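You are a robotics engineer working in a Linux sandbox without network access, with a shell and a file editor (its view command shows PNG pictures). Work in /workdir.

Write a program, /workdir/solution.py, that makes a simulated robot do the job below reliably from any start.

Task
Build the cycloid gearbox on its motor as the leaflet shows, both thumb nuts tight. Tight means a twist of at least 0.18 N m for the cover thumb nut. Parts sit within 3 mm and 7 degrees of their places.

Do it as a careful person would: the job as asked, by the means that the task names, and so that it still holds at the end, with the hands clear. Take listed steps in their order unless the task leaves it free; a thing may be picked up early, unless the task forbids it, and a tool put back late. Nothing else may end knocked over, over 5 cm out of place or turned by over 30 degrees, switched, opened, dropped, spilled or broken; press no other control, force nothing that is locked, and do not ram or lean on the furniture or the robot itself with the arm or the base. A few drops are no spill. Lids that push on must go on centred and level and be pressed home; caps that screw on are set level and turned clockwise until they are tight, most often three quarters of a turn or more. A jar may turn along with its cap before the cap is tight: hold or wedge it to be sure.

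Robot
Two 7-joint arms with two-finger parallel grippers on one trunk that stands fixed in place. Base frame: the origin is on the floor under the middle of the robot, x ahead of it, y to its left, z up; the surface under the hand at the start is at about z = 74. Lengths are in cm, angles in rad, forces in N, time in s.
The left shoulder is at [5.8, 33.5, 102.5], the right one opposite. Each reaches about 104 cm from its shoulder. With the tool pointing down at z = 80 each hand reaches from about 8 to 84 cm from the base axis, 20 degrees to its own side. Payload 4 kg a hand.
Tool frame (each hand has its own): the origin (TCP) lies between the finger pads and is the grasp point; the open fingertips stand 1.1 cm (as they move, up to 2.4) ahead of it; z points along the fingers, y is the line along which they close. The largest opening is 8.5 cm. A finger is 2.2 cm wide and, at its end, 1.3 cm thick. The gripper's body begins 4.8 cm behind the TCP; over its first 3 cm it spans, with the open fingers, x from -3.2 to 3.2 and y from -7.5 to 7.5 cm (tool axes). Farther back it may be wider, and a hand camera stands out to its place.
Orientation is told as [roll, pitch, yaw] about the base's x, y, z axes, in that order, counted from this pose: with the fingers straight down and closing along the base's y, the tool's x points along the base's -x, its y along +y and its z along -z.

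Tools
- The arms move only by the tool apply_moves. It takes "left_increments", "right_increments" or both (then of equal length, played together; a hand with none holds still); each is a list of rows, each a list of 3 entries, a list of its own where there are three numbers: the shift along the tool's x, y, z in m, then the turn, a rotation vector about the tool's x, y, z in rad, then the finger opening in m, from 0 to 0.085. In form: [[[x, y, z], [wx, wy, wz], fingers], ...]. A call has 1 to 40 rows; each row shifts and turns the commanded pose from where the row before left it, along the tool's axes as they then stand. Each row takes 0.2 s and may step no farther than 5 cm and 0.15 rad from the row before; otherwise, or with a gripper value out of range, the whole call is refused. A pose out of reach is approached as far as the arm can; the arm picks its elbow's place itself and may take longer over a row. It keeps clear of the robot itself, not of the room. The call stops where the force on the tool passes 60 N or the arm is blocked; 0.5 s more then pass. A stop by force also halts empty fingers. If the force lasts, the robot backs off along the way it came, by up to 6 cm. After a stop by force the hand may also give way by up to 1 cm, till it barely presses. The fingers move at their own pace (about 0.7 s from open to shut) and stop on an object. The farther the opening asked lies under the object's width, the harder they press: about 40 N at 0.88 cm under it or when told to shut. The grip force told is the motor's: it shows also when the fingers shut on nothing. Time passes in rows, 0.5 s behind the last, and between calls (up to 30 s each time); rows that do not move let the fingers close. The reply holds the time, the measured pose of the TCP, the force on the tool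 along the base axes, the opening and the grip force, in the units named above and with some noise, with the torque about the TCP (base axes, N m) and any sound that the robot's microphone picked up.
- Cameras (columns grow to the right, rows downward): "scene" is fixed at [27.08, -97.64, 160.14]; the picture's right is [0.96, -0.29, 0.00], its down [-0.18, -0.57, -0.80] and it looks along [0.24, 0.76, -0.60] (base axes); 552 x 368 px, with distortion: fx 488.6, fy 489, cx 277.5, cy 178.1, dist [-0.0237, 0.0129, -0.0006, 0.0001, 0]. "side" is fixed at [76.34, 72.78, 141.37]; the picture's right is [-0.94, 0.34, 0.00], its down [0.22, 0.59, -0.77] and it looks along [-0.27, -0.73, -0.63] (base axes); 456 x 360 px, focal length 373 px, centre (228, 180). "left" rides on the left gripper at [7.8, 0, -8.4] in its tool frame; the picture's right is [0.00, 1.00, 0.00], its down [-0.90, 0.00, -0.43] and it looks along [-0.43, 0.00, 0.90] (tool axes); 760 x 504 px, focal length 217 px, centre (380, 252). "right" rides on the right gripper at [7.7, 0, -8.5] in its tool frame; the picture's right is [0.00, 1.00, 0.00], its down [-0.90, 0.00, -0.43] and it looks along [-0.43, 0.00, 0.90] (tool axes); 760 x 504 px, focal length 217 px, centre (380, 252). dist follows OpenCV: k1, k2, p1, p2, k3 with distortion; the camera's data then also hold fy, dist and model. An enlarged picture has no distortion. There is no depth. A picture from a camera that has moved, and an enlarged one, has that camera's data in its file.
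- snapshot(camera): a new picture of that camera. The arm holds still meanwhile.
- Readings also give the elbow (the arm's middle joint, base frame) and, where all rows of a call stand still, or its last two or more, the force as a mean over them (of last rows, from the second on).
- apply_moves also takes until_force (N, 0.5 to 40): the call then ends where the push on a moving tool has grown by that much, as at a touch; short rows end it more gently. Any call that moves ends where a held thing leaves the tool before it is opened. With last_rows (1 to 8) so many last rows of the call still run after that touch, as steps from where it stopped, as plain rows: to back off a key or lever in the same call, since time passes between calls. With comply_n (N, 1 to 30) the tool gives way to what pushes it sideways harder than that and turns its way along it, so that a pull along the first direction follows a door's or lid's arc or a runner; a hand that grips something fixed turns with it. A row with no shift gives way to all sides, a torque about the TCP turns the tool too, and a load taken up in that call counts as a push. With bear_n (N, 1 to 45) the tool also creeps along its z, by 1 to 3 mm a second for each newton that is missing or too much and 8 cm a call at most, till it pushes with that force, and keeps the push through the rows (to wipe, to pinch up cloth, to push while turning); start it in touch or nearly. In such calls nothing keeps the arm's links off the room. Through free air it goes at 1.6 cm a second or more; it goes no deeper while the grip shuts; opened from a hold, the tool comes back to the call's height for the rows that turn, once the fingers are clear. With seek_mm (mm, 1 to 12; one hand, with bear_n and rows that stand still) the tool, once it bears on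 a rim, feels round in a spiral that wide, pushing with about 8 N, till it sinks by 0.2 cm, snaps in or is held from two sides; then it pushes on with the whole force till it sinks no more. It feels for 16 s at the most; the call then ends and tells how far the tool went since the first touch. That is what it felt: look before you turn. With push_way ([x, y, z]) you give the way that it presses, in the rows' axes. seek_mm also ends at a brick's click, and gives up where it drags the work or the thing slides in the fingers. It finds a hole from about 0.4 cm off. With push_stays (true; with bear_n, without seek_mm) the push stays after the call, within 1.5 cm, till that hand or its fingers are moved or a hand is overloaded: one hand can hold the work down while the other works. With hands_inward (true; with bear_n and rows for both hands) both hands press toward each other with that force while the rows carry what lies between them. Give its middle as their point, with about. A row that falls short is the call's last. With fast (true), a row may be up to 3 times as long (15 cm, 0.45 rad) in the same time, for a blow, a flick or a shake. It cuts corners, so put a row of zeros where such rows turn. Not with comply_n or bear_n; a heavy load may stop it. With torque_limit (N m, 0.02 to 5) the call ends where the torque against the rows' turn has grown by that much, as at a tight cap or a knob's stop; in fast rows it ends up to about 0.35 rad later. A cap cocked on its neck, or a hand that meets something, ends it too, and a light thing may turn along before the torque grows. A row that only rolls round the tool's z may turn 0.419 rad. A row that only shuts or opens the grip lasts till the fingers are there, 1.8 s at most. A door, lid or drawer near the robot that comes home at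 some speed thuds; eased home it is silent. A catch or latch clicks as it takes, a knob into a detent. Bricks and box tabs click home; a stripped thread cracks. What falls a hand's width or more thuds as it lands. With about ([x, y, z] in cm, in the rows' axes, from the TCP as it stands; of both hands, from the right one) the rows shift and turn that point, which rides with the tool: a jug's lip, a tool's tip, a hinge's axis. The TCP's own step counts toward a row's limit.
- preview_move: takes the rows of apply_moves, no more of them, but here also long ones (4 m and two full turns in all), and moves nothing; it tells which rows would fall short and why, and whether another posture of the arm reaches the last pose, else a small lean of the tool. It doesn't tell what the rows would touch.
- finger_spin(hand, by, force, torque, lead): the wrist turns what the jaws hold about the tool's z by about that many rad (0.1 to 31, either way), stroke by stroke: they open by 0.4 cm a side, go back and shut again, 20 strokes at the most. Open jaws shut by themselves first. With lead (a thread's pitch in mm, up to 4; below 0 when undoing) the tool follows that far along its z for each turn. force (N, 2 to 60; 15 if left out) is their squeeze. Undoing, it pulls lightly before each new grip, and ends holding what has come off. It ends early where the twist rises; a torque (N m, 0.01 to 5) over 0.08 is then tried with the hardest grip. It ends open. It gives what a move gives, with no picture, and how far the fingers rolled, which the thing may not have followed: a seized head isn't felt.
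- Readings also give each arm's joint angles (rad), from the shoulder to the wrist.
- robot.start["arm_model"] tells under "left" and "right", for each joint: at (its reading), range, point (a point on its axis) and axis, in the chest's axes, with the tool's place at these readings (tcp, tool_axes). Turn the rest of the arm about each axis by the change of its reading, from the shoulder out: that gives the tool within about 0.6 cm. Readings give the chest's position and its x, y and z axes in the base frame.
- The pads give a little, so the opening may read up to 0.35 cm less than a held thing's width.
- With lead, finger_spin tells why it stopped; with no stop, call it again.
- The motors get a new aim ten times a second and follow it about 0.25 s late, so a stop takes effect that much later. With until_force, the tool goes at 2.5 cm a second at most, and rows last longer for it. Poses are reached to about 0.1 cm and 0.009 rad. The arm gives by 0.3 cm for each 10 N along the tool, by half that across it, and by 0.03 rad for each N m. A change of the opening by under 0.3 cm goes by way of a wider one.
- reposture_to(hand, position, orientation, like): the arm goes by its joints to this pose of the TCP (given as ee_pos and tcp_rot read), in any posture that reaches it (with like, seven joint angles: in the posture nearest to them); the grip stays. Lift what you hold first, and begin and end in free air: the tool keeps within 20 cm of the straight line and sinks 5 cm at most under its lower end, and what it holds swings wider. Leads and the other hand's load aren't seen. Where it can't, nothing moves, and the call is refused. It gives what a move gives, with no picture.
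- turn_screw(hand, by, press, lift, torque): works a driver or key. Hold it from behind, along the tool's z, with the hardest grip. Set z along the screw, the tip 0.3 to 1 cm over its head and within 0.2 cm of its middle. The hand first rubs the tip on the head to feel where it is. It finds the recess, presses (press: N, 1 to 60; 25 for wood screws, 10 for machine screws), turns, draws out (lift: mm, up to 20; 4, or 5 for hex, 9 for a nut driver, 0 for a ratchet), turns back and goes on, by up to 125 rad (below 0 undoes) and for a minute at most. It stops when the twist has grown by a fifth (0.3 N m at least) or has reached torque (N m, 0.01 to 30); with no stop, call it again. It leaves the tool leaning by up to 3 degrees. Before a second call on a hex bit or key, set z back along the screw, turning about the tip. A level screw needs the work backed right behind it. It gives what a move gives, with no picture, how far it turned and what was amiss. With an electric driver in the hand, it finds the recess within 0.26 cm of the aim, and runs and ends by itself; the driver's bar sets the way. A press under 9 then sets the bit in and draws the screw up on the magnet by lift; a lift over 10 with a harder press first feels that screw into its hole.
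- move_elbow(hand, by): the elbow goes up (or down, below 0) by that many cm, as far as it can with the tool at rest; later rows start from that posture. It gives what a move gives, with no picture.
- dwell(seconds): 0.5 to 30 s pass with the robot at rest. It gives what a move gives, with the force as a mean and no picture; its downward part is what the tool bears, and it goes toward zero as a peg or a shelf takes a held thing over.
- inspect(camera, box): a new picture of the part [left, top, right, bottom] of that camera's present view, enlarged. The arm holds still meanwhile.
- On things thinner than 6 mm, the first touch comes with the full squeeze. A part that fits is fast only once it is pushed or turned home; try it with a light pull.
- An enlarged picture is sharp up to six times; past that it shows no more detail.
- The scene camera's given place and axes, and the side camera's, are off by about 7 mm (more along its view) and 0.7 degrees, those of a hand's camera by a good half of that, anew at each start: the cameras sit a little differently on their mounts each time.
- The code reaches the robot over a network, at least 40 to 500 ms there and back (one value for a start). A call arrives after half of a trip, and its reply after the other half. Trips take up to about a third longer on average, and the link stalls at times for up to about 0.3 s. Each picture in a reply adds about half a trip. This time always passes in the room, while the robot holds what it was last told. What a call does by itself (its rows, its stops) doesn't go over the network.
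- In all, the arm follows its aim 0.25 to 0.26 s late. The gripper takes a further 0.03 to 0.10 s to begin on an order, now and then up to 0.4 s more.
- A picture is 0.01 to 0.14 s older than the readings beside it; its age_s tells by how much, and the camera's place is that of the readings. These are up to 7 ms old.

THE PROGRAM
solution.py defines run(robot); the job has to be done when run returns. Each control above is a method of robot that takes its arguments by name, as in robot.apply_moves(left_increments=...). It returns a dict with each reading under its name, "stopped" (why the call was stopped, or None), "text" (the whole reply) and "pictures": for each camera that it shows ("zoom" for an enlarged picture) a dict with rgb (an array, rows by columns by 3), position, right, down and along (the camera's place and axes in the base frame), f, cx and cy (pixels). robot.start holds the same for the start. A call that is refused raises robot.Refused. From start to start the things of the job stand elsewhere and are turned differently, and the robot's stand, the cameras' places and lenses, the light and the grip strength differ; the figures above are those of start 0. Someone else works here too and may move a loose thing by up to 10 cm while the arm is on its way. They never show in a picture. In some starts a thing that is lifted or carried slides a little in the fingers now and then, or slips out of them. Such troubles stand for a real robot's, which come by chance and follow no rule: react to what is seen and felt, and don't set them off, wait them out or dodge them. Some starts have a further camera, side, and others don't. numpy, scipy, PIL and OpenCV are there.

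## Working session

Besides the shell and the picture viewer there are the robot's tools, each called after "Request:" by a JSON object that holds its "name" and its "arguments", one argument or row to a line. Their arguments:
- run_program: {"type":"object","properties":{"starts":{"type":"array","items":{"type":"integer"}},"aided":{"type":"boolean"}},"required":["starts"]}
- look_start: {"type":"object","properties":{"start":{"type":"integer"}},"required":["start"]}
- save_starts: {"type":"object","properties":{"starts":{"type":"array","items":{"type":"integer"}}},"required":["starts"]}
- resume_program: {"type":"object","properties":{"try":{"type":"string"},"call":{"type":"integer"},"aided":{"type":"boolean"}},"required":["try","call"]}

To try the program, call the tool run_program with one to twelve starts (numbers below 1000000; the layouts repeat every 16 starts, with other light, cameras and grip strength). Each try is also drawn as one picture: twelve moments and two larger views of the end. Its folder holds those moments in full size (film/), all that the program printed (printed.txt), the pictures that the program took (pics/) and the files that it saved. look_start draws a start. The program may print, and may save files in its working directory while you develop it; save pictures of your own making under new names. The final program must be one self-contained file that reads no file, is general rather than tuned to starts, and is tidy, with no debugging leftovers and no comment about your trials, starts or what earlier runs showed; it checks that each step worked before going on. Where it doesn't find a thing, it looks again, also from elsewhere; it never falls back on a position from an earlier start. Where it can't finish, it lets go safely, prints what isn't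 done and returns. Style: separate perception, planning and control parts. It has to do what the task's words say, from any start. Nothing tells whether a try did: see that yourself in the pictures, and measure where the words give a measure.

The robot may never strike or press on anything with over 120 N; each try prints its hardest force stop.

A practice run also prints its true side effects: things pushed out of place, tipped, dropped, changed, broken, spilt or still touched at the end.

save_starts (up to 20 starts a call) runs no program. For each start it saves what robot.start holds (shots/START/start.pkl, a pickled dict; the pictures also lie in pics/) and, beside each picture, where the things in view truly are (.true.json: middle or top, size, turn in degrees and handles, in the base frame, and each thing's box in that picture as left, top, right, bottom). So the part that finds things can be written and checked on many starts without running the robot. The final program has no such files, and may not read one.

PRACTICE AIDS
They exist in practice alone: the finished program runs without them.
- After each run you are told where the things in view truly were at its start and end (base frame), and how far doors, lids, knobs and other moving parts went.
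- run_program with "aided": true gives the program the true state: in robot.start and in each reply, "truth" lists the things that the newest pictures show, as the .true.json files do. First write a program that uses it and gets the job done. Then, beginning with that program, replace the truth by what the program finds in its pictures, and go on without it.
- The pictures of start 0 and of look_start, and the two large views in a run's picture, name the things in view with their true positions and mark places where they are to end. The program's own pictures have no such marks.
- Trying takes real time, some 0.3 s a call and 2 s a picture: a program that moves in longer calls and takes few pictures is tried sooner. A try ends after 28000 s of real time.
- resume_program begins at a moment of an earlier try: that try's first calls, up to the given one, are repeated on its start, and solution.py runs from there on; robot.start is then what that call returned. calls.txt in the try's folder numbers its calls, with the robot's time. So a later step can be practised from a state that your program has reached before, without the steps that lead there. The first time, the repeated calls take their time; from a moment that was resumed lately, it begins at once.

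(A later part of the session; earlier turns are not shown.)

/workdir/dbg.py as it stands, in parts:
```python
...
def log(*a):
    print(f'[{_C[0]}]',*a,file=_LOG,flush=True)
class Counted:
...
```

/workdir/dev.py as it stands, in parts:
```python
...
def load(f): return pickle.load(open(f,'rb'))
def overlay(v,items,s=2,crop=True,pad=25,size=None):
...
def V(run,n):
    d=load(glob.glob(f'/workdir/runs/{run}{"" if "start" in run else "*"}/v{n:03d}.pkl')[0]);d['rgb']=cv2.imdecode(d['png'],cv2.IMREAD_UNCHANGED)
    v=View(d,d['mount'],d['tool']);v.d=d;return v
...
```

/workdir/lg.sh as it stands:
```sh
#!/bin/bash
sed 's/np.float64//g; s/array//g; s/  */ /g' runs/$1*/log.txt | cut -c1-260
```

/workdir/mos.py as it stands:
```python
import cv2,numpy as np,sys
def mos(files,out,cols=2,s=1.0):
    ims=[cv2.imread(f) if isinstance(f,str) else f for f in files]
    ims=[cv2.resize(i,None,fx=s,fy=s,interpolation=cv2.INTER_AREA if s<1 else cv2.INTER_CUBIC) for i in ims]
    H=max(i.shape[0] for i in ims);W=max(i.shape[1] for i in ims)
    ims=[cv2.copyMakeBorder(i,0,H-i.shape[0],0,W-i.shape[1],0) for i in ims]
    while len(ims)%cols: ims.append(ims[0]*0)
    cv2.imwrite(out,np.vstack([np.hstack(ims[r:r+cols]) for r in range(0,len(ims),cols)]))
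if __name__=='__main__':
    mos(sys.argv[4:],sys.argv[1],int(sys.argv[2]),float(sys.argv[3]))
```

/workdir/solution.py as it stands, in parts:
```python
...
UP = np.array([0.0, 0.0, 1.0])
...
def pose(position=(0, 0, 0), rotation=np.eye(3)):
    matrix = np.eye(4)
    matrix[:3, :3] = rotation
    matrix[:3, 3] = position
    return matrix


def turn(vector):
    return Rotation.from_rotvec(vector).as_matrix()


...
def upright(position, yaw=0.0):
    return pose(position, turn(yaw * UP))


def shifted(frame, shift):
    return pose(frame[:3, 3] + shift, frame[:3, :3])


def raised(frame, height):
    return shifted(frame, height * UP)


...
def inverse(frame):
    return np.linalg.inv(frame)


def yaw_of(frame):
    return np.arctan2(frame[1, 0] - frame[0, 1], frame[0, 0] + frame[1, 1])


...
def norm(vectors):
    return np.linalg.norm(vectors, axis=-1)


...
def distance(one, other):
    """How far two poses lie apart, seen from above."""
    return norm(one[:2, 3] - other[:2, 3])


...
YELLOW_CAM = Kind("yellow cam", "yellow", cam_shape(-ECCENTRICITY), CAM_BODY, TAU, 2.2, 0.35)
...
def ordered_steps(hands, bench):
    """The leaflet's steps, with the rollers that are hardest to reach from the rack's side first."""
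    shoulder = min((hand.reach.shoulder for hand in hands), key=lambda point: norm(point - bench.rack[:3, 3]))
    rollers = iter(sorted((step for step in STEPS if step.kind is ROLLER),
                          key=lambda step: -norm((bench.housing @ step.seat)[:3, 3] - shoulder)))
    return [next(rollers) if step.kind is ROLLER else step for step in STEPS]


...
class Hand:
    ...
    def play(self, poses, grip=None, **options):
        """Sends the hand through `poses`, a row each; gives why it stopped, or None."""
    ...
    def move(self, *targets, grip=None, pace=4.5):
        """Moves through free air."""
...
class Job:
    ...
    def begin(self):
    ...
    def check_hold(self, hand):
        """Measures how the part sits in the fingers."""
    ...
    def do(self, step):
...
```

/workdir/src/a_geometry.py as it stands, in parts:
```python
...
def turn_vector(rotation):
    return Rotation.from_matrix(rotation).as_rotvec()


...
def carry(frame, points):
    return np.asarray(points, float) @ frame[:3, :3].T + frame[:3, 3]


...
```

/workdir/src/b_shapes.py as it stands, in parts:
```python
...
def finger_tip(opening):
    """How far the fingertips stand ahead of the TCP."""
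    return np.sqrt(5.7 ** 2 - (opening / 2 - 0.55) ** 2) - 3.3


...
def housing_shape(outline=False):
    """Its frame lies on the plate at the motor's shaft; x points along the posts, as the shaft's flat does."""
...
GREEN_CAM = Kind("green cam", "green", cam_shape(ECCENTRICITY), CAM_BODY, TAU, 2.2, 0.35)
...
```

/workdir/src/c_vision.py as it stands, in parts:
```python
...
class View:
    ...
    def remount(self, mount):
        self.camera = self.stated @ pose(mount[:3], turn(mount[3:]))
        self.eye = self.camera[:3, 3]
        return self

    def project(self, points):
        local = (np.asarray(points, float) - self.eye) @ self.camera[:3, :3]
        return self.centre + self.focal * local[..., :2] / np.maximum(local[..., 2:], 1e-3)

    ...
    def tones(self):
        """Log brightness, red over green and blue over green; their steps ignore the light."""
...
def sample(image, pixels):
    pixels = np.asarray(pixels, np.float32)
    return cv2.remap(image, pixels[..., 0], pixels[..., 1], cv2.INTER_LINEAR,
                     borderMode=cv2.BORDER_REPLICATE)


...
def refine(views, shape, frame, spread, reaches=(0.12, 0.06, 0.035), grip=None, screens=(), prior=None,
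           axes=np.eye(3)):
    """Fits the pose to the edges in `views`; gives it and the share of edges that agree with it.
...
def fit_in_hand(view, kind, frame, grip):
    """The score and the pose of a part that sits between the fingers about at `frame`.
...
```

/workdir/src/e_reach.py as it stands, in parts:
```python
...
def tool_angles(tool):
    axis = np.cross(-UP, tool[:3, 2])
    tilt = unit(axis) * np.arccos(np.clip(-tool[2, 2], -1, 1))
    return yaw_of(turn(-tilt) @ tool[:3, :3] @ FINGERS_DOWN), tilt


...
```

```bash
cd /workdir; python3 - <<'E'
from dev import *
out,model=load('runs/022_start0/lat.pkl')
for k,(tag,a,t,q) in enumerate(out):
    print(tag,(t[:3,3]-a[:3,3]).round(2),(1000*turn_vector(t[:3,:3]@a[:3,:3].T)).round().astype(int),((q-out[0][3])*1000).round().astype(int))
E
```

```text
rep [ 0.05 -0.11  0.19] [ 4  1 -4] [0 0 0 0 0 0 0]
rep [ 0.11 -0.08  0.12] [ 5  3 -4] [ 0  2  1  4 -1 -5  0]
rep [ 0.1  -0.02  0.17] [ 4  1 -4] [ 2  3  5  6 -3 -9  0]
rep [-0.01 -0.06  0.16] [ 4  1 -4] [  0  -2   8  13  -5 -14   0]
rep [ 0.16 -0.08  0.  ] [ 5  3 -4] [ 6  2 10 -5 -8  0  7]
rep [ 0.12 -0.03 -0.05] [ 5  3 -4] [  6   0  12  -3 -10   0   5]
rep [ 0.08 -0.06 -0.01] [ 5  3 -4] [  6   0  15   0 -12  -5   5]
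rep [ 0.12 -0.05 -0.01] [ 5  3 -4] [  7   0  17  -1 -14  -4   7]
rep [ 0.1  -0.14  0.07] [ 5  3 -4] [  6  -2  19   2 -15  -7   7]
rep [ 0.14 -0.04  0.06] [ 5  3 -4] [  9  -2  21  -8 -17   2  10]
rep [ 0.06 -0.12  0.08] [ 5  3 -4] [ -3   2 -13   0   9   2  -3]
rep [ 0.1  -0.08  0.11] [ 4  1 -4] [ -3   5  -7   9   9 -11  -3]
rep [ 0.07 -0.05 -0.01] [ 5  3 -4] [ 0  2 -6 -1  6  0 -2]
rep [0.18 0.02 0.01] [ 4  1 -4] [ 2  9 -2  2  6 -9 -2]
rep [ 0.09 -0.09  0.  ] [ 5  3 -4] [ 0  2  0 -1  2  0  0]
rep [ 0.05 -0.04 -0.02] [ 5  3 -4] [  0   2   1  11   0 -12  -2]
rep [ 0.1  -0.13 -0.05] [ 5  3 -4] [ 2  2  3 -1 -3  0  4]
rep [ 0.2  -0.12 -0.02] [ 5  3 -4] [ 2  3  7 -1 -3 -4  5]
rep [0.09 0.09 0.06] [ 5  3 -4] [ 6  3  8  2 -5 -7  2]
rep [0.14 0.   0.13] [ 5  3 -4] [ 6  2 12 -1 -8 -4  5]
rep [0.16 0.02 0.05] [ 5  3 -4] [  6   3  15   4 -10 -12   4]
rep [ 0.15 -0.1   0.03] [ 4  1 -4] [  4   2  17   7 -12 -14   5]
rep [0.24 0.03 0.03] [ 5  3 -4] [ 11   3  21 -12 -15   0  10]
rep [ 0.15 -0.06  0.1 ] [ 5  3 -4] [ 4  3  5 -7 -1  2  4]
rep [0.19 0.   0.07] [ 5  3 -4] [ 6  3  7 -7 -3  0  4]
uf [ 0.12  0.09 -0.04] [ 5  3 -4] [  6   5   8   4  -5 -11   0]
uf [ 0.08 -0.04  0.03] [ 5  3 -4] [ 4  0  8  2 -7 -5  2]
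uf [ 0.09 -0.06  0.04] [ 5  3 -4] [ 4  0 10  4 -7 -7  4]
uf [ 0.09 -0.08  0.05] [ 5  3 -4] [ 4  0 10  6 -8 -9  4]
uf [ 0.1  -0.05  0.13] [ 5  3 -4] [ 6  2 12  0 -8 -5  4]
uf [ 0.14 -0.15  0.07] [ 4  1 -4] [  2   0  14   4 -10  -9   5]
uf [0.07 0.04 0.08] [ 4  1 -4] [  6   0  14   6 -10 -11   4]
uf [0.07 0.01 0.05] [ 5  3 -4] [  6   0  15   9 -12 -12   4]
uf [ 0.08 -0.13  0.01] [ 5  3 -4] [  4  -2  17   7 -14 -11   5]
uf [ 0.07 -0.1  -0.05] [ 5  3 -4] [  4  -2  19  11 -14 -14   5]
uf [ 0.04 -0.18  0.06] [ 5  3 -4] [  2  -4  21  14 -15 -16   5]
uf [ 0.04 -0.17  0.1 ] [ 4  4 -4] [ -5   3 -14   7  13  -4  -5]
uf [ 0.13 -0.08  0.06] [ 5  3 -4] [ -3   5 -13  -1  11   0  -2]
uf [ 0.15 -0.12  0.05] [ 5  3 -4] [ -3   5 -11   0  11  -2  -2]
uf [ 0.18 -0.07 -0.04] [ 5  3 -4] [-1  9 -9  2 11 -5 -3]
uf [ 0.2   0.03 -0.01] [ 5  3 -4] [ 0  9 -7 -3  9 -2 -2]
uf [ 0.08 -0.05 -0.02] [ 5  3 -4] [-1  5 -7  7  7 -9 -3]
uf [ 0.07 -0.04  0.02] [ 5  3 -4] [-1  5 -6  6  6 -7 -3]
uf [ 0.1  -0.05  0.04] [ 5  3 -4] [-1  5 -4  6  6 -9 -2]
uf [ 0.09 -0.04  0.06] [ 5  3 -4] [ 0  3 -2  6  4 -9 -2]
uf [ 0.06 -0.05  0.07] [ 5  3 -4] [ 0  3 -2  2  2 -4  0]
uf [ 0.11 -0.02  0.02] [ 5  3 -4] [ 0  5  0  6  2 -9  0]
uf [ 0.11 -0.02  0.05] [ 5  3 -4] [ 2  3  1  2  0 -7  0]
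uf [ 0.11 -0.09 -0.03] [ 5  3 -4] [  0   3   3  11  -1 -14   0]
uf [ 0.14 -0.03 -0.06] [ 5  3 -4] [ 2  3  5  4 -1 -7  2]
slow [ 0.04 -0.05  0.1 ] [ 5  3 -4] [ 2  0  5  6 -5 -7  2]
slow [ 0.17 -0.06  0.1 ] [ 5  3 -4] [ 2  3  8  2 -5 -9  4]
slow [ 0.1  -0.09  0.1 ] [ 5  3 -4] [ 2  0  8  4 -7 -7  4]
slow [ 0.1  -0.04  0.07] [ 5  3 -4] [  4   2  12   9  -8 -12   2]
slow [ 0.18 -0.06 -0.  ] [ 5  3 -4] [  4   3  14   4 -10 -11   5]
slow [ 0.13  0.02 -0.01] [ 5  3 -4] [  6   3  17   4 -12 -12   5]
slow [ 0.12 -0.09  0.05] [ 5  3 -4] [  6   0  19   6 -14 -11   7]
slow [ 0.16 -0.05  0.05] [ 5  3 -4] [  7   0  21   0 -15  -7   9]
slow [ 0.1  -0.02  0.08] [ 5  3 -4] [ -3   7 -14   6  13  -5  -5]
slow [0.09 0.01 0.03] [ 5  3 -4] [ -3   7 -13   7  11  -9  -5]
slow [ 0.13 -0.09  0.11] [ 5  3 -4] [ -3   5 -11   6   9  -5  -3]
slow [ 0.11 -0.03  0.08] [ 5  3 -4] [-1  7 -7  4  7 -7 -3]
slow [0.19 0.01 0.04] [ 5  3 -4] [ 0  9 -4  2  6 -7 -2]
slow [ 0.12 -0.06  0.17] [ 5  3 -4] [ 0  3 -4  0  4 -2  0]
slow [ 0.2  -0.09  0.1 ] [ 5  3 -4] [ 0  5  0  0  2 -5  2]
far [-0.03  0.09  0.11] [ 2  9 -4] [ 13   2  19  -8 -14   3   5]
far [0.23 0.01 0.28] [ 4  1 -6] [  2   7 -13 -14  13   9  -3]
far [ 0.03 -0.34  0.15] [ 3  1 -2] [-3 -5  5 13 -3 -9  5]
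far [ 0.14 -0.1  -0.02] [ 2  4 -4] [ 2  3  3  0  2 -2  0]
far [ 0.21 -0.1   0.16] [ 3  3 -4] [ 4  3  7 -7 -1  2  4]
far [ 0.17 -0.13  0.24] [ 2  4 -6] [  6   3   8 -10  -3   5   4]
far [ 0.24 -0.14  0.07] [ 1  2 -5] [  9   2  22  -5 -12  -2   7]
far [-0.01  0.15  0.01] [-1 -2  0] [ 14  -4  28   6 -15 -11   5]
far [0.33 0.21 0.05] [-4  0  0] [ 21   9  26 -22  -8   7  10]
far [-0.16  0.03 -0.06] [-4  2 -2] [11 -4 17 13 -7 -9 -2]
far [ 0.08 -0.16 -0.05] [1 0 3] [  7  -5  24  11 -15 -14  12]
far [ 0.08 -0.26 -0.29] [-2  1  1] [  4  -2  19  16  -8 -18   9]
```

```bash
cd /workdir; cat > probe_play.py <<'E'
def tr(h,names=('cam','disc')):
    r=h.robot.inspect(camera=h.side,box=[200.,100.,560.,339.])
    return [(t['name'][:6],t['centre'],t['yaw']) for t in r.get('truth',{}).get('things',r.get('truth',[])) if any(n in t['name'] for n in names) and t['centre'][2]>80] if isinstance(r.get('truth'),dict) else [(t['name'][:6],t['centre'],t['yaw']) for t in r.get('truth',[]) if any(n in t['name'] for n in names) and t['centre'][2]>80]
def run(robot):
    robot=Counted(robot)
    job=Job(robot);job.begin()
    steps=ordered_steps(job.hands,job.bench)
    lg=job.let_go
    def let_go(hand,opening):
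        th=hand.held
        if distance(hand.part,job.bench.housing)<1:
            H=job.bench.housing;base=raised(hand.aim,.25);hand.move(base)
            log('PROBE',th.kind.name,(inverse(H)@hand.part)[:3,3],tr(hand))
            if th.kind is YELLOW_CAM:
                for d in ([1,0,0],[-1,0,0],[0,1,0],[0,-1,0]):
                    for k in range(1,12):
                        hand.play([shifted(base,0.025*k*(H[:3,:3]@d))]*2)
                        f=H[:3,:3].T@hand.force
                        log('  side',d,(inverse(H)@hand.part)[:3,3],f)
                        if norm(f[:2])>5: break
                    hand.play([base])
                c=H[:3,3]
                for sg in (1,-1):
                    for k in range(1,13):
                        T=pose(c,turn(sg*k*.06*UP))@shifted(base,-c)
                        hand.play([T]*2);tq=hand.reply[hand.side+'_wrist_torque']
                        log('  turn',np.degrees(sg*k*.06).round(),np.degrees(yaw_of(inverse(H)@hand.part)).round(1),H[:3,:3].T@hand.force,tq)
                        if abs(tq[2])>.12: break
                    log(tr(hand))
                    hand.play([pose(c,turn(sg*j*.06*UP))@shifted(base,-c) for j in range(k,-1,-1)])
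                log(tr(hand));job.check_hold(hand)
                hand.move(raised(H@upright((.2,0,0.05)),0)@hand.hold,pace=.2)
            else:
                for y in list(np.arange(1,9)*.03)+list(np.arange(7,-9,-1)*.03)+[-.15,-.05,0]:
                    hand.play([shifted(base,y*H[:3,1])]*2)
                    log('  push',round(y,2),(inverse(H)@hand.part)[:3,3],H[:3,:3].T@hand.force,tr(hand))
        lg(hand,opening)
    job.let_go=let_go
    for k in range(2): job.do(steps[k])
    log(tr(job.active))
E
(cat src/[a-h]_*.py dbg.py probe_play.py) > solution.py
```

```text
(no output)
```

Request:
{"name": "run_program", "arguments": {
  "starts": [0],
  "aided": true
}}

```text
start 0: the program ran to its end; ended at 367 s after 237 calls; force stops 0; side effects: none; picture: runs/023_start0/film.png
truly, at the start (base frame, cm): yellow cam middle [71.2, -3.4, 74.6], turned -17.0 degrees; orange lobed disc middle [55.8, 7.6, 74.5], turned -151.0 degrees; green cam middle [44.6, -10.2, 74.6], turned -2.0 degrees; blue lobed disc middle [49.3, 23.2, 74.5], turned -172.0 degrees; ring roller middle [46.0, -24.9, 76.9], turned -71.0 degrees; ring roller middle [47.3, -28.9, 76.9], turned -71.0 degrees; ring roller middle [48.6, -32.9, 76.9], turned -71.0 degrees; ring roller middle [50.0, -36.9, 76.9], turned -71.0 degrees; ring roller middle [50.7, -23.3, 76.9], turned -71.0 degrees; ring roller middle [52.0, -27.3, 76.9], turned -71.0 degrees; ring roller middle [53.4, -31.3, 76.9], turned -71.0 degrees; ring roller middle [54.7, -35.3, 76.9], turned -71.0 degrees; output flange middle [59.8, 38.6, 76.9], turned 89.0 degrees; ball bearing middle [64.2, -19.1, 74.5], turned -109.0 degrees; gearbox cover middle [76.2, -24.8, 74.9], turned 56.0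 degrees; cover thumb nut middle [55.9, 21.9, 74.7], turned 172.0 degrees
truly, at the end (base frame, cm): yellow cam middle [58.4, -6.2, 80.8], turned -92.0 degrees; orange lobed disc middle [58.5, -6.2, 80.9], turned -142.0 degrees; green cam middle [44.6, -10.2, 74.6], turned -2.0 degrees; blue lobed disc middle [49.3, 23.2, 74.5], turned -172.0 degrees; ring roller middle [46.0, -24.9, 76.9], turned -71.0 degrees; ring roller middle [47.3, -28.9, 76.9], turned -71.0 degrees; ring roller middle [48.6, -32.9, 76.9], turned -71.0 degrees; ring roller middle [50.0, -36.9, 76.9], turned -71.0 degrees; ring roller middle [50.7, -23.3, 76.9], turned -71.0 degrees; ring roller middle [52.0, -27.3, 76.9], turned -71.0 degrees; ring roller middle [53.4, -31.3, 76.9], turned -71.0 degrees; ring roller middle [54.7, -35.3, 76.9], turned -71.0 degrees; output flange middle [59.8, 38.6, 76.9], turned 89.0 degrees; ball bearing middle [64.2, -19.1, 74.5], turned -109.0 degrees; gearbox cover middle [76.2, -24.8, 74.9], turned 56.0 degrees; cover thumb nut middle [55.9, 21.9, 74.7], turned 172.0 degrees
```

```bash
cd /workdir; ./lg.sh 023 | cut -c1-200
```

```text
[15] missing [] [58.681 -5.947 80.2 ]
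[33] calib left 8 [-0.052 0.596 0.42 -0.002 -0.008 -0.003] [58.345 -5.974 80.158] -1.5707764138677114 0.49320648164876074
[52] calib right 8 [-0.202 0.095 0.748 -0.001 -0.001 0. ] [58.255 -5.954 80.111] -1.5701395193728132 0.46873629978643944
[52] plan right [71.66 -3.357 76.821] ((-2.617993877991494), ([ 0.05 , -0.087, 0. ])) [66. 9.]
[54] examine 23 yellow cam 0.74 [71.011 -3.401 73.911] -15.8
[54] plan right [70.949 -3.436 76.733] ((-2.617993877991494), ([ 0.05 , -0.087, 0. ])) [66. 9.]
[58] grip 2.2 39.8 [0.4 0.3 0.4] [-0.049 -0.004 -0.053]
[61] down True [-0.106 -0.022 -0.01 ] [0.7 0.3 0.2]
[63] plan left [65.894 8.978 76.624] ((-2.967059728390361), ([ 0., -0., 0.])) None
[66] examine 24 yellow cam 0.76 [65.912 9.129 73.958] -12.9
[66] plan left [65.912 9.129 76.681] ((-2.967059728390361), ([ 0., -0., 0.])) None
[72] grip 2.21 39.9 [ 0.2 0.1 -0.5] [0.008 0.011 0.019]
[75] hold 25 0.76 [-0.012 -0.013 -0. 0. -0. -0.002] 2.21
[77] tap [0. 0.] [-0.007 0.092 2.3 ] True [ 0.4 -1.1 0. ] [ 0.003 -0.001 -0.001]
[78] tap [0.013 0.042] [-0.002 0.058 0. ] True [-0.2 -0.3 1.4] [0.001 0. 0. ]
[80] PROBE yellow cam [ 0.13 -0.013 0.27 ] [('yellow', [58.4, -6.2, 81.1], -91.0)]
[81] side [1, 0, 0] [ 0.13 -0.013 0.28 ] [ 0.8 -0.1 -1.3]
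[82] side [1, 0, 0] [0.16 0.027 0.26 ] [ 0.6 -0.9 -0.9]
[83] side [1, 0, 0] [0.16 0.027 0.26 ] [ 0.3 -2.3 -1.2]
[84] side [1, 0, 0] [0.16 0.027 0.27 ] [ 0.3 -1.1 -0.1]
[85] side [1, 0, 0] [0.16 0.027 0.27 ] [-0.1 -0.6 -0.2]
[86] side [1, 0, 0] [0.169 0.023 0.24 ] [-1.7 -1.8 1.3]
[87] side [1, 0, 0] [0.204 0.018 0.2 ] [-2.6 -0.9 -1. ]
[88] side [1, 0, 0] [0.204 0.018 0.2 ] [-1.9 -0.6 0. ]
[89] side [1, 0, 0] [0.204 0.008 0.25 ] [-2.8 0.3 -0.7]
[90] side [1, 0, 0] [ 0.204 -0.002 0.26 ] [-2.9 -0.2 -0.7]
[91] side [1, 0, 0] [ 0.204 -0.002 0.26 ] [-3.9 0.4 0.4]
[93] side [-1, 0, 0] [0.132 0.029 0.29 ] [ 0.9 -1. -0.3]
[94] side [-1, 0, 0] [0.132 0.029 0.28 ] [ 1.8 0.1 -0.2]
[95] side [-1, 0, 0] [0.132 0.029 0.28 ] [ 2.7 -0. -0.2]
[96] side [-1, 0, 0] [0.132 0.029 0.28 ] [ 1.8 -0.2 0.7]
[97] side [-1, 0, 0] [0.132 0.029 0.28 ] [ 2.9 -0.1 0.1]
[98] side [-1, 0, 0] [0.127 0.031 0.28 ] [ 4.2 0.1 -1.7]
[99] side [-1, 0, 0] [ 0.132 -0.007 0.3 ] [ 4.3 1.9 -0.6]
[100] side [-1, 0, 0] [0.127 0.001 0.3 ] [ 3.3 -0.4 1.4]
[101] side [-1, 0, 0] [ 0.134 -0.002 0.28 ] [ 4.4 -0.6 0.5]
[102] side [-1, 0, 0] [0.134 0.008 0.28 ] [ 4.9 -0.6 0.2]
[103] side [-1, 0, 0] [0.134 0.008 0.27 ] [4.6 0.7 0.6]
[105] side [0, 1, 0] [0.13 0.007 0.27 ] [ 1.7 -0.7 0.7]
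[106] side [0, 1, 0] [0.15 0.037 0.26 ] [-0.6 -2.1 0.9]
[107] side [0, 1, 0] [0.15 0.037 0.26 ] [-0.3 -2.3 -0.9]
[108] side [0, 1, 0] [0.16 0.037 0.26 ] [-0.5 -2.9 0.8]
[109] side [0, 1, 0] [0.162 0.042 0.26 ] [ 0.1 -4.4 0. ]
[110] side [0, 1, 0] [0.152 0.042 0.26 ] [ 1.2 -2.8 0.3]
[111] side [0, 1, 0] [0.152 0.042 0.26 ] [-0.3 -2.4 -0.1]
[112] side [0, 1, 0] [0.152 0.042 0.26 ] [ 0.1 -3. -0.1]
[113] side [0, 1, 0] [0.151 0.036 0.25 ] [-0.1 -4.8 0.8]
[114] side [0, 1, 0] [0.161 0.036 0.25 ] [-0.5 -5.7 0.3]
[116] side [0, -1, 0] [ 0.133 -0.005 0.29 ] [ 0.2 1. -0.4]
[117] side [0, -1, 0] [ 0.133 -0.005 0.28 ] [0.8 2.6 1.1]
[118] side [0, -1, 0] [ 0.133 -0.015 0.28 ] [-0.1 1.9 1. ]
[119] side [0, -1, 0] [ 0.133 -0.015 0.27 ] [ 0.5 1.2 -0.1]
[120] side [0, -1, 0] [ 0.143 -0.009 0.27 ] [ 1.9 2.3 -0.1]
[121] side [0, -1, 0] [ 0.143 -0.009 0.27 ] [ 1.9 3. -0.3]
[122] side [0, -1, 0] [ 0.143 -0.009 0.27 ] [ 0.9 2.5 -1. ]
[123] side [0, -1, 0] [ 0.159 -0.02 0.27 ] [ 1.8 4.1 -0.2]
[124] side [0, -1, 0] [ 0.159 -0.02 0.27 ] [ 2.2 4.8 -0.6]
[126] turn 3.0 3.1 [ 0.6 -0.8 -0.1] [0.01, 0.0, -0.04]
[127] turn 7.0 6.7 [ 3.2 -0. -1.1] [-0.03, 0.02, -0.02]
[128] turn 10.0 10.2 [ 2.4 0.2 -0.5] [-0.02, -0.02, 0.01]
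[129] turn 14.0 13.5 [ 3.1 0.7 -0.7] [-0.06, 0.01, -0.03]
[130] turn 17.0 17.0 [2.6 0.1 0.8] [-0.06, 0.0, -0.02]
[131] turn 21.0 20.4 [5. 2. 0.1] [-0.04, -0.02, 0.01]
[132] turn 24.0 23.9 [ 3. -0.7 1.5] [-0.02, 0.02, -0.06]
[133] turn 28.0 27.2 [ 2.4 -1. 1.2] [-0.03, 0.0, -0.05]
[134] turn 31.0 30.7 [ 4.1 -0.7 -0.1] [-0.02, 0.01, -0.03]
[135] turn 34.0 34.1 [2.9 0.4 0.1] [-0.03, -0.01, -0.02]
[136] turn 38.0 37.7 [ 4.1 1.1 -0.2] [-0.14, -0.08, 0.0]
[137] turn 41.0 41.2 [4.5 1.4 1.5] [-0.07, 0.02, 0.05]
[138] [('yellow', [58.6, -6.2, 81.1], -50.0)]
[140] turn -3.0 -3.4 [ 1. 0.2 -0.2] [-0.03, 0.03, -0.01]
[141] turn -7.0 -7.0 [ 0.6 0.5 -0.3] [-0.02, -0.02, -0.02]
[142] turn -10.0 -10.5 [ 1. -0.3 -0.5] [0.01, 0.02, -0.01]
[143] turn -14.0 -13.7 [ 0.1 1.2 -0.1] [-0.01, 0.03, 0.0]
[144] turn -17.0 -17.2 [ 1.7 -0.7 0.5] [-0.04, -0.01, 0.0]
[145] turn -21.0 -20.4 [-0.4 -0.6 -1.1] [-0.06, 0.01, 0.06]
[146] turn -24.0 -24.1 [ 2.5 -0.6 1.1] [-0.03, -0.01, 0.0]
[147] turn -28.0 -27.5 [ 2.5 -0.7 -0.9] [-0.08, -0.01, 0.02]
[148] turn -31.0 -31.2 [ 2.2 -1.6 -1.3] [-0.05, -0.02, 0.04]
[149] turn -34.0 -34.5 [-0.2 -1.7 2.5] [-0.05, 0.03, -0.01]
[150] turn -38.0 -38.1 [ 0.3 -1.1 0.3] [-0.03, -0.03, 0.0]
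[151] turn -41.0 -41.4 [ 0.1 -1. 0.8] [-0.02, -0.01, 0.01]
[152] [('yellow', [58.2, -6.2, 81.1], -133.0)]
[154] [('yellow', [58.4, -6.2, 81.1], -92.0)]
[155] hold 26 0.68 [ 0.012 -0.003 0. -0. -0. 0.002] 2.21
[159] fitted 27 yellow cam 0.68 [ 0.139 0.006 -0. ] -0.3
[159] plan right [56.377 6.811 76.187] ((-1.9697287272507435), ([ 0., -0., 0.])) None
[164] examine 28 orange disc 0.78 [55.56 7.631 73.911] -22.1
[164] plan right [55.699 7.574 76.098] ((-1.9567538818174965), ([ 0., -0., 0.])) None
[170] grip 5.68 39.4 [ 0.1 -0.4 0. ] [0.021 0.046 0.012]
[173] hold 29 0.72 [ 0.008 -0.097 -0. 0. 0. 0. ] 5.68
[175] tap [0.006 0.061] [-0.04 0.05 0.98] True [ 0.8 -1.8 0.2] [-0.004 0.001 0.001]
[176] tap [0.016 0.071] [0.02 0.07 0.96] True [ 0.2 -0.5 0.5] [-0.004 0.001 0.001]
[177] tap [0.016 0.011] [0.03 0.04 0.05] True [-0.6 0.3 0.3] [-0.004 0.001 0.001]
[179] PROBE orange disc [0.166 0.031 0.41 ] [('yellow', [58.4, -6.2, 80.8], -91.0), ('orange', [58.5, -6.1, 81.1], -141.0)]
[181] push 0.03 [0.201 0.07 0.39 ] [-0.3 -0.6 0.9] [('yellow', [58.4, -6.2, 80.8], -89.0), ('orange', [58.6, -6.1, 81.1], -141.0)]
[183] push 0.06 [0.152 0.1 0.46 ] [ 1.499 -1.101 -0.6 ] [('yellow', [58.4, -6.2, 80.8], -87.0), ('orange', [58.6, -6.1, 81.2], -141.0)]
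[185] push 0.09 [0.148 0.091 0.48 ] [ 0.699 -1.2 0.8 ] [('yellow', [58.4, -6.2, 80.8], -87.0), ('orange', [58.6, -6.1, 81.2], -141.0)]
[187] push 0.12 [0.187 0.086 0.361] [ 0.298 -2.7 0.3 ] [('yellow', [58.4, -6.2, 80.8], -87.0), ('orange', [58.6, -6.1, 81.1], -141.0)]
[189] push 0.15 [0.191 0.086 0.381] [ 1.597 -4.001 0.2 ] [('yellow', [58.4, -6.2, 80.8], -87.0), ('orange', [58.6, -6.1, 81.1], -141.0)]
[191] push 0.18 [0.18 0.081 0.391] [ 0.398 -3.3 -0.4 ] [('yellow', [58.4, -6.2, 80.8], -87.0), ('orange', [58.6, -6.1, 81.1], -141.0)]
[193] push 0.21 [0.18 0.081 0.391] [ 0.398 -3.4 -0.7 ] [('yellow', [58.4, -6.2, 80.8], -87.0), ('orange', [58.6, -6.1, 81.1], -141.0)]
[195] push 0.24 [0.18 0.081 0.401] [ 0.299 -1.9 -0.3 ] [('yellow', [58.4, -6.2, 80.8], -86.0), ('orange', [58.6, -6.1, 81.1], -141.0)]
[197] push 0.21 [0.18 0.081 0.401] [ 1.098 -3.701 -0.2 ] [('yellow', [58.5, -6.2, 80.8], -86.0), ('orange', [58.6, -6.1, 81.1], -141.0)]
[199] push 0.18 [0.18 0.081 0.401] [ 1.399 -2.201 -1.7 ] [('yellow', [58.5, -6.2, 80.8], -86.0), ('orange', [58.6, -6.1, 81.1], -141.0)]
[201] push 0.15 [0.18 0.081 0.401] [ 0.698 -2.8 0.3 ] [('yellow', [58.5, -6.2, 80.8], -86.0), ('orange', [58.6, -6.1, 81.1], -141.0)]
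[203] push 0.12 [0.181 0.086 0.391] [ 0.897 -4.001 0.5 ] [('yellow', [58.5, -6.2, 80.8], -86.0), ('orange', [58.6, -6.1, 81.1], -141.0)]
[205] push 0.09 [0.188 0.081 0.37 ] [ 0.999 -1.501 -1.5 ] [('yellow', [58.4, -6.2, 80.8], -85.0), ('orange', [58.6, -6.1, 81.1], -141.0)]
[207] push 0.06 [0.178 0.081 0.37 ] [-0.101 -0.9 -0.8 ] [('yellow', [58.4, -6.2, 80.8], -86.0), ('orange', [58.6, -6.1, 81.1], -141.0)]
[209] push 0.03 [0.178 0.081 0.37 ] [ 0.2 0.1 -0.5] [('yellow', [58.4, -6.2, 80.8], -86.0), ('orange', [58.6, -6.1, 81.1], -141.0)]
[211] push 0.0 [0.178 0.081 0.37 ] [-0.401 -1.2 -0.7 ] [('yellow', [58.4, -6.2, 80.8], -86.0), ('orange', [58.6, -6.1, 81.1], -141.0)]
[213] push -0.03 [ 0.148 -0.019 0.38 ] [ 0.7 0.3 -0.7] [('yellow', [58.4, -6.2, 80.8], -87.0), ('orange', [58.5, -6.1, 81.1], -141.0)]
[215] push -0.06 [ 0.148 -0.029 0.37 ] [ 0.3 -0.2 -0.3] [('yellow', [58.4, -6.2, 80.8], -87.0), ('orange', [58.5, -6.1, 81.1], -141.0)]
[217] push -0.09 [ 0.148 -0.029 0.36 ] [ 0.6 0.4 -0.1] [('yellow', [58.4, -6.2, 80.8], -87.0), ('orange', [58.5, -6.1, 81.1], -141.0)]
[219] push -0.12 [ 0.236 -0.127 0.51 ] [0.1 0.4 0.3] [('yellow', [58.4, -6.2, 80.8], -91.0), ('orange', [58.4, -6.1, 81.2], -141.0)]
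[221] push -0.15 [ 0.236 -0.127 0.49 ] [-0.199 1.1 0.2 ] [('yellow', [58.4, -6.2, 80.8], -91.0), ('orange', [58.4, -6.1, 81.2], -141.0)]
[223] push -0.18 [ 0.236 -0.137 0.49 ] [ 0.002 3. -0.5 ] [('yellow', [58.4, -6.2, 80.8], -91.0), ('orange', [58.4, -6.1, 81.2], -141.0)]
[225] push -0.21 [ 0.225 -0.132 0.489] [ 0.502 2.4 -0.4 ] [('yellow', [58.4, -6.2, 80.8], -91.0), ('orange', [58.4, -6.1, 81.2], -141.0)]
[227] push -0.24 [ 0.225 -0.132 0.489] [ 0.302 3. -0.6 ] [('yellow', [58.4, -6.2, 80.8], -91.0), ('orange', [58.4, -6.1, 81.2], -141.0)]
[229] push -0.15 [ 0.225 -0.132 0.499] [-0.498 2.9 0.2 ] [('yellow', [58.4, -6.2, 80.8], -91.0), ('orange', [58.4, -6.1, 81.2], -141.0)]
[231] push -0.05 [ 0.228 -0.039 0.43 ] [0.1 0.4 0.2] [('yellow', [58.4, -6.2, 80.8], -92.0), ('orange', [58.4, -6.2, 81.1], -141.0)]
[233] push 0 [0.278 0.031 0.4 ] [ 0.4 0.5 -0.6] [('yellow', [58.4, -6.2, 80.8], -92.0), ('orange', [58.5, -6.2, 81.1], -141.0)]
[236] fitted 30 orange disc 0.80 [0.266 0.042 0.15 ] -0.2
[237] [('yellow', [58.4, -6.2, 80.8], -92.0), ('orange', [58.5, -6.2, 80.9], -142.0)]
```

```bash
cd /workdir; cat > t25.py <<'E'
from dev import *
ims=[]
for r,n in (('020_start4',25),('020_start2',25),('020_start3',24),('023',25),('020_start1',24),('020_start4',31)):
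    v=V(r,n);K=YELLOW_CAM if n<30 else GREEN_CAM;H=v.d['housing'];g0=v.d['opening']
    p=carry(v.tool,[0,0,finger_tip(2.2)+.35]);f=upright(p,yaw_of(H))
    s,g=fit_in_hand(v,K,f,g0);print(r,n,s,carry(inverse(v.tool),g[:3,3]),np.degrees(tool_angles(v.tool)[0]).round(),v.d['side'],g0)
    g2,a=refine([v],K.shape,g,(.3,.3,.3,0,0,.1),grip=g0);print('   zfree',carry(inverse(v.tool),g2[:3,3]),a)
    hs=housing_shape();H2,a=refine([v],hs,H,(.3,.3,.3,0,0,.02),grip=g0,screens=[(K.shape,g)]);print('   housing',v.tool[:3,:3].T@(H2[:3,3]-H[:3,3]),a)
    ims.append(overlay(v,[(K.shape,g,g0)],s=3,pad=60,size=520))
mos(ims,'v/a.png',3,1)
E
python3 t25.py
```

```text
020_start4 25 0.756629398890904 [0.174 0.008 2.723] 158.0 right 2.22
   zfree [0.105 0.008 2.819] 0.9305555555555556
   housing [ 0.024  0.    -0.03 ] 0.9795918367346939
020_start2 25 0.7654629714197392 [-0.049 -0.044  2.723] 75.0 left 2.12
   zfree [-0.089 -0.043  2.778] 0.8970588235294118
   housing [ 0.009 -0.008 -0.015] 0.8378378378378378
020_start3 24 0.7681919546688304 [ 0.045 -0.044  2.723] 180.0 left 2.2
   zfree [-0.043 -0.047  2.84 ] 0.9647887323943662
   housing [-0.063 -0.086  0.004] 1.0
023 25 0.7437898862611997 [ 0.038 -0.037  2.723] 113.0 left 2.21
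   zfree [-0.016 -0.036  2.799] 0.8482758620689655
   housing [ 0.013 -0.012 -0.009] 0.9393939393939394
020_start1 24 0.716565654225593 [ 0.175 -0.114  2.723] -8.0 right 2.16
   zfree [ 0.169 -0.114  2.733] 0.8692307692307693
   housing [ 0.012 -0.013  0.007] 0.98
020_start4 31 0.7655397428499235 [0.066 0.007 2.723] -110.0 right 2.19
   zfree [0.016 0.006 2.79 ] 0.75177304964539
   housing [ 0.004 -0.017 -0.073] 0.5135135135135135
```

View /workdir/v/a.png

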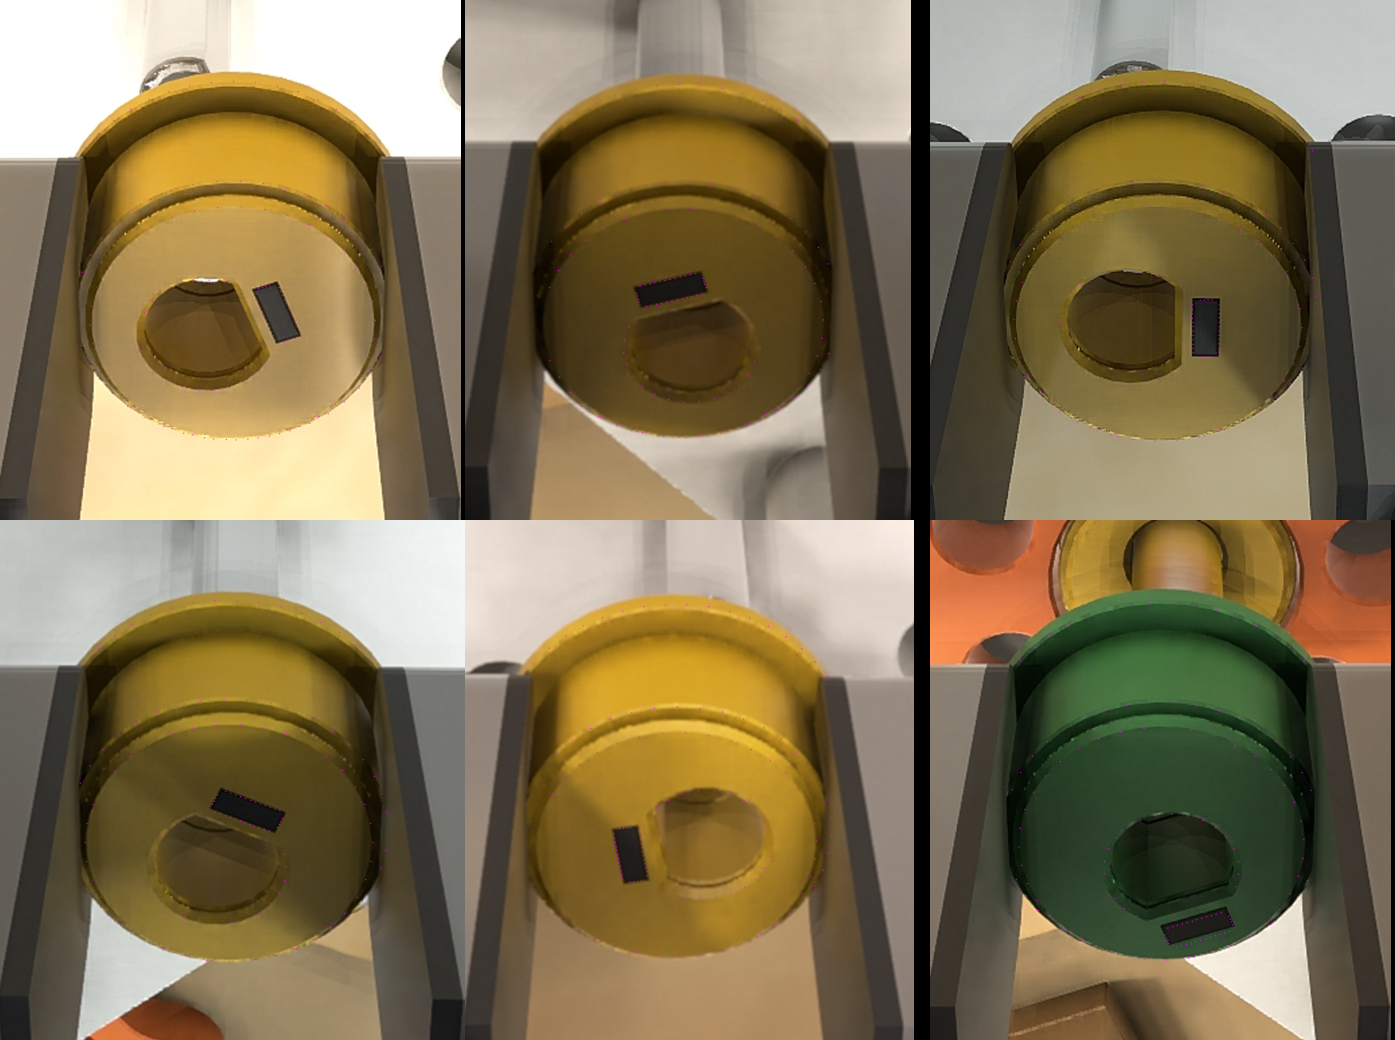

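```bash
cd /workdir; cat > t26.py <<'E'
from dev import *
ims=[]
for n in (15,16,17,19,20,21):
    v=V('023',n);H=upright([58.255,-5.954,80.111],-1.57014);v.remount(V('023',23).d['mount'])
    ims.append(overlay(v,[(housing_shape(True),H)],s=1,crop=False))
mos(ims[:4],'v/a.png',2,1)
v=V('023',19);v.remount(V('023',23).d['mount']);u=v.project(carry(H,[0,-3.3,0])).astype(int)
E
python3 t26.py
```

```text
(no output)
```

View /workdir/v/a.png

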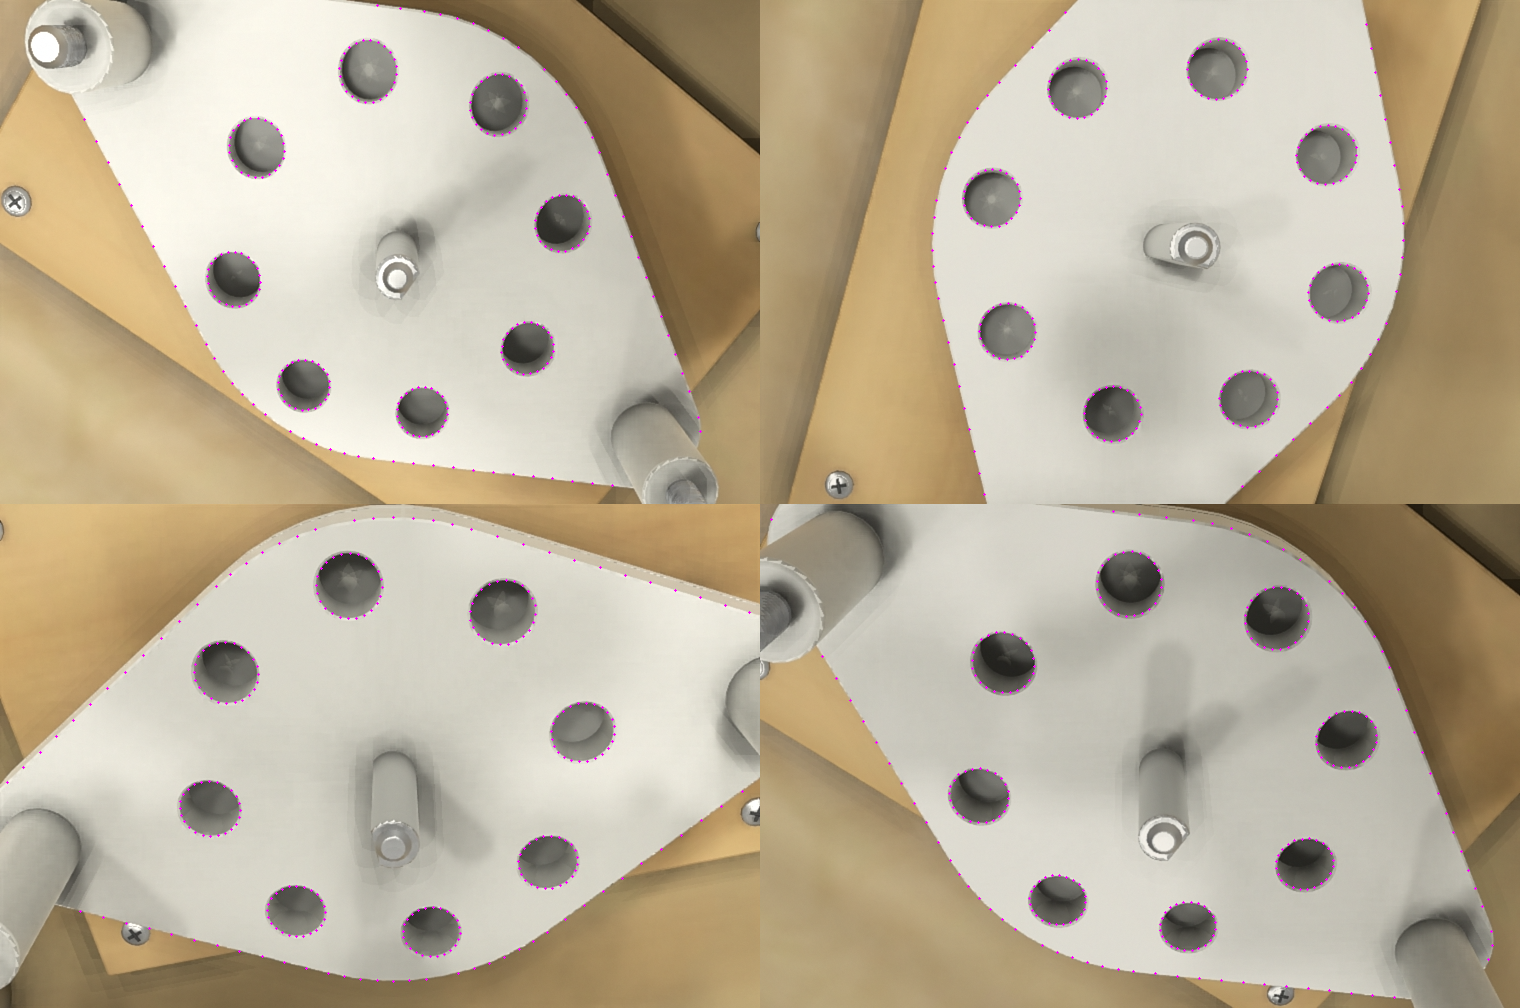

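```bash
cd /workdir; cat > t27.py <<'E'
from dev import *
def finger_middle(view, grip):
    across = np.arange(-190, 191) * 0.01
    ys = np.sign(across) * (grip / 2 - 0.25) + across
    points = np.array([[(1.1, y, finger_tip(grip) - back) for y in ys] for back in np.linspace(0.3, 2.0, 16)])
    edges = np.abs(np.gradient(sample(view.tones[..., 0], view.project(carry(view.tool, points))), axis=1))
    edges = np.median(edges, 0); edges[186:195]=0
    edges=np.sqrt(edges);edges-=edges.mean()
    match = np.convolve(edges, edges)[380 - 50:380 + 51]
    return 0.005 * (match.argmax() - 50), match.max()/np.sum(edges**2)
for r in ('020_start1','020_start2','020_start3','020_start4','016'):
    o=[]
    for f in sorted(glob.glob(f'runs/{r}*/v*.pkl')):
        d=load(f)
        if 'check_hold' in d['who'] and d['opening']>.5:
            v=V(r,int(f[-7:-4]));m,s=finger_middle(v,d['opening']);o.append(f"{d['side'][0]}{d['opening']:.1f}:{m:.3f}({s:.1f})")
    print(r,' '.join(o))
E
python3 t27.py
```

```text
020_start1 r2.2:-0.120(0.9) r5.7:-0.115(0.9) r2.2:-0.120(0.7) r5.7:-0.115(0.9) r1.0:-0.120(0.7) r1.0:-0.120(0.7) r1.0:-0.120(0.7) r1.0:-0.120(0.7) r1.0:-0.120(0.7) r1.0:-0.120(0.7) r1.0:-0.120(0.7) r1.0:-0.120(0.8) r1.0:-0.120(0.8) r1.0:-0.120(0.8) r1.0:-0.120(0.7)
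020_start2 l2.1:-0.050(0.9) l5.7:-0.050(0.9) l2.1:-0.050(0.9) l5.7:-0.050(0.9) r1.0:-0.060(0.7) r1.0:-0.065(0.7) r1.0:-0.065(0.7) r1.0:-0.060(0.8) r1.0:-0.060(0.8) r1.0:-0.065(0.8) r1.0:-0.060(0.8) r1.0:-0.060(0.7) r1.0:-0.060(0.8) r1.0:-0.060(0.7) r1.0:-0.065(0.8)
020_start3 l2.2:-0.045(0.8) l5.7:-0.040(0.9) r2.2:-0.080(0.8) r5.7:-0.080(0.9) l1.0:-0.045(0.7) l1.0:-0.045(0.8) l1.0:-0.045(0.7) l1.0:-0.045(0.8)
020_start4 r2.2:0.005(0.9) r5.7:0.000(0.9) r2.2:0.005(0.9) r5.7:0.000(1.0) r1.0:0.005(0.8) r1.0:0.005(0.9) r1.0:0.005(0.9) r1.0:0.005(0.9) r1.0:0.005(0.8) r1.0:0.005(0.9) r1.0:0.005(0.8) r1.0:0.005(0.9)
016 l2.2:-0.030(0.9) r5.7:0.015(0.9) l2.2:-0.030(0.9) l5.7:-0.030(0.9) r1.0:0.015(0.7) r1.0:0.015(0.8) r1.0:0.015(0.8) r1.0:0.015(0.8) r1.0:0.010(0.8) r1.0:0.010(0.8) r1.0:0.015(0.8) r1.0:0.015(0.8) l1.7:-0.030(0.9)
```

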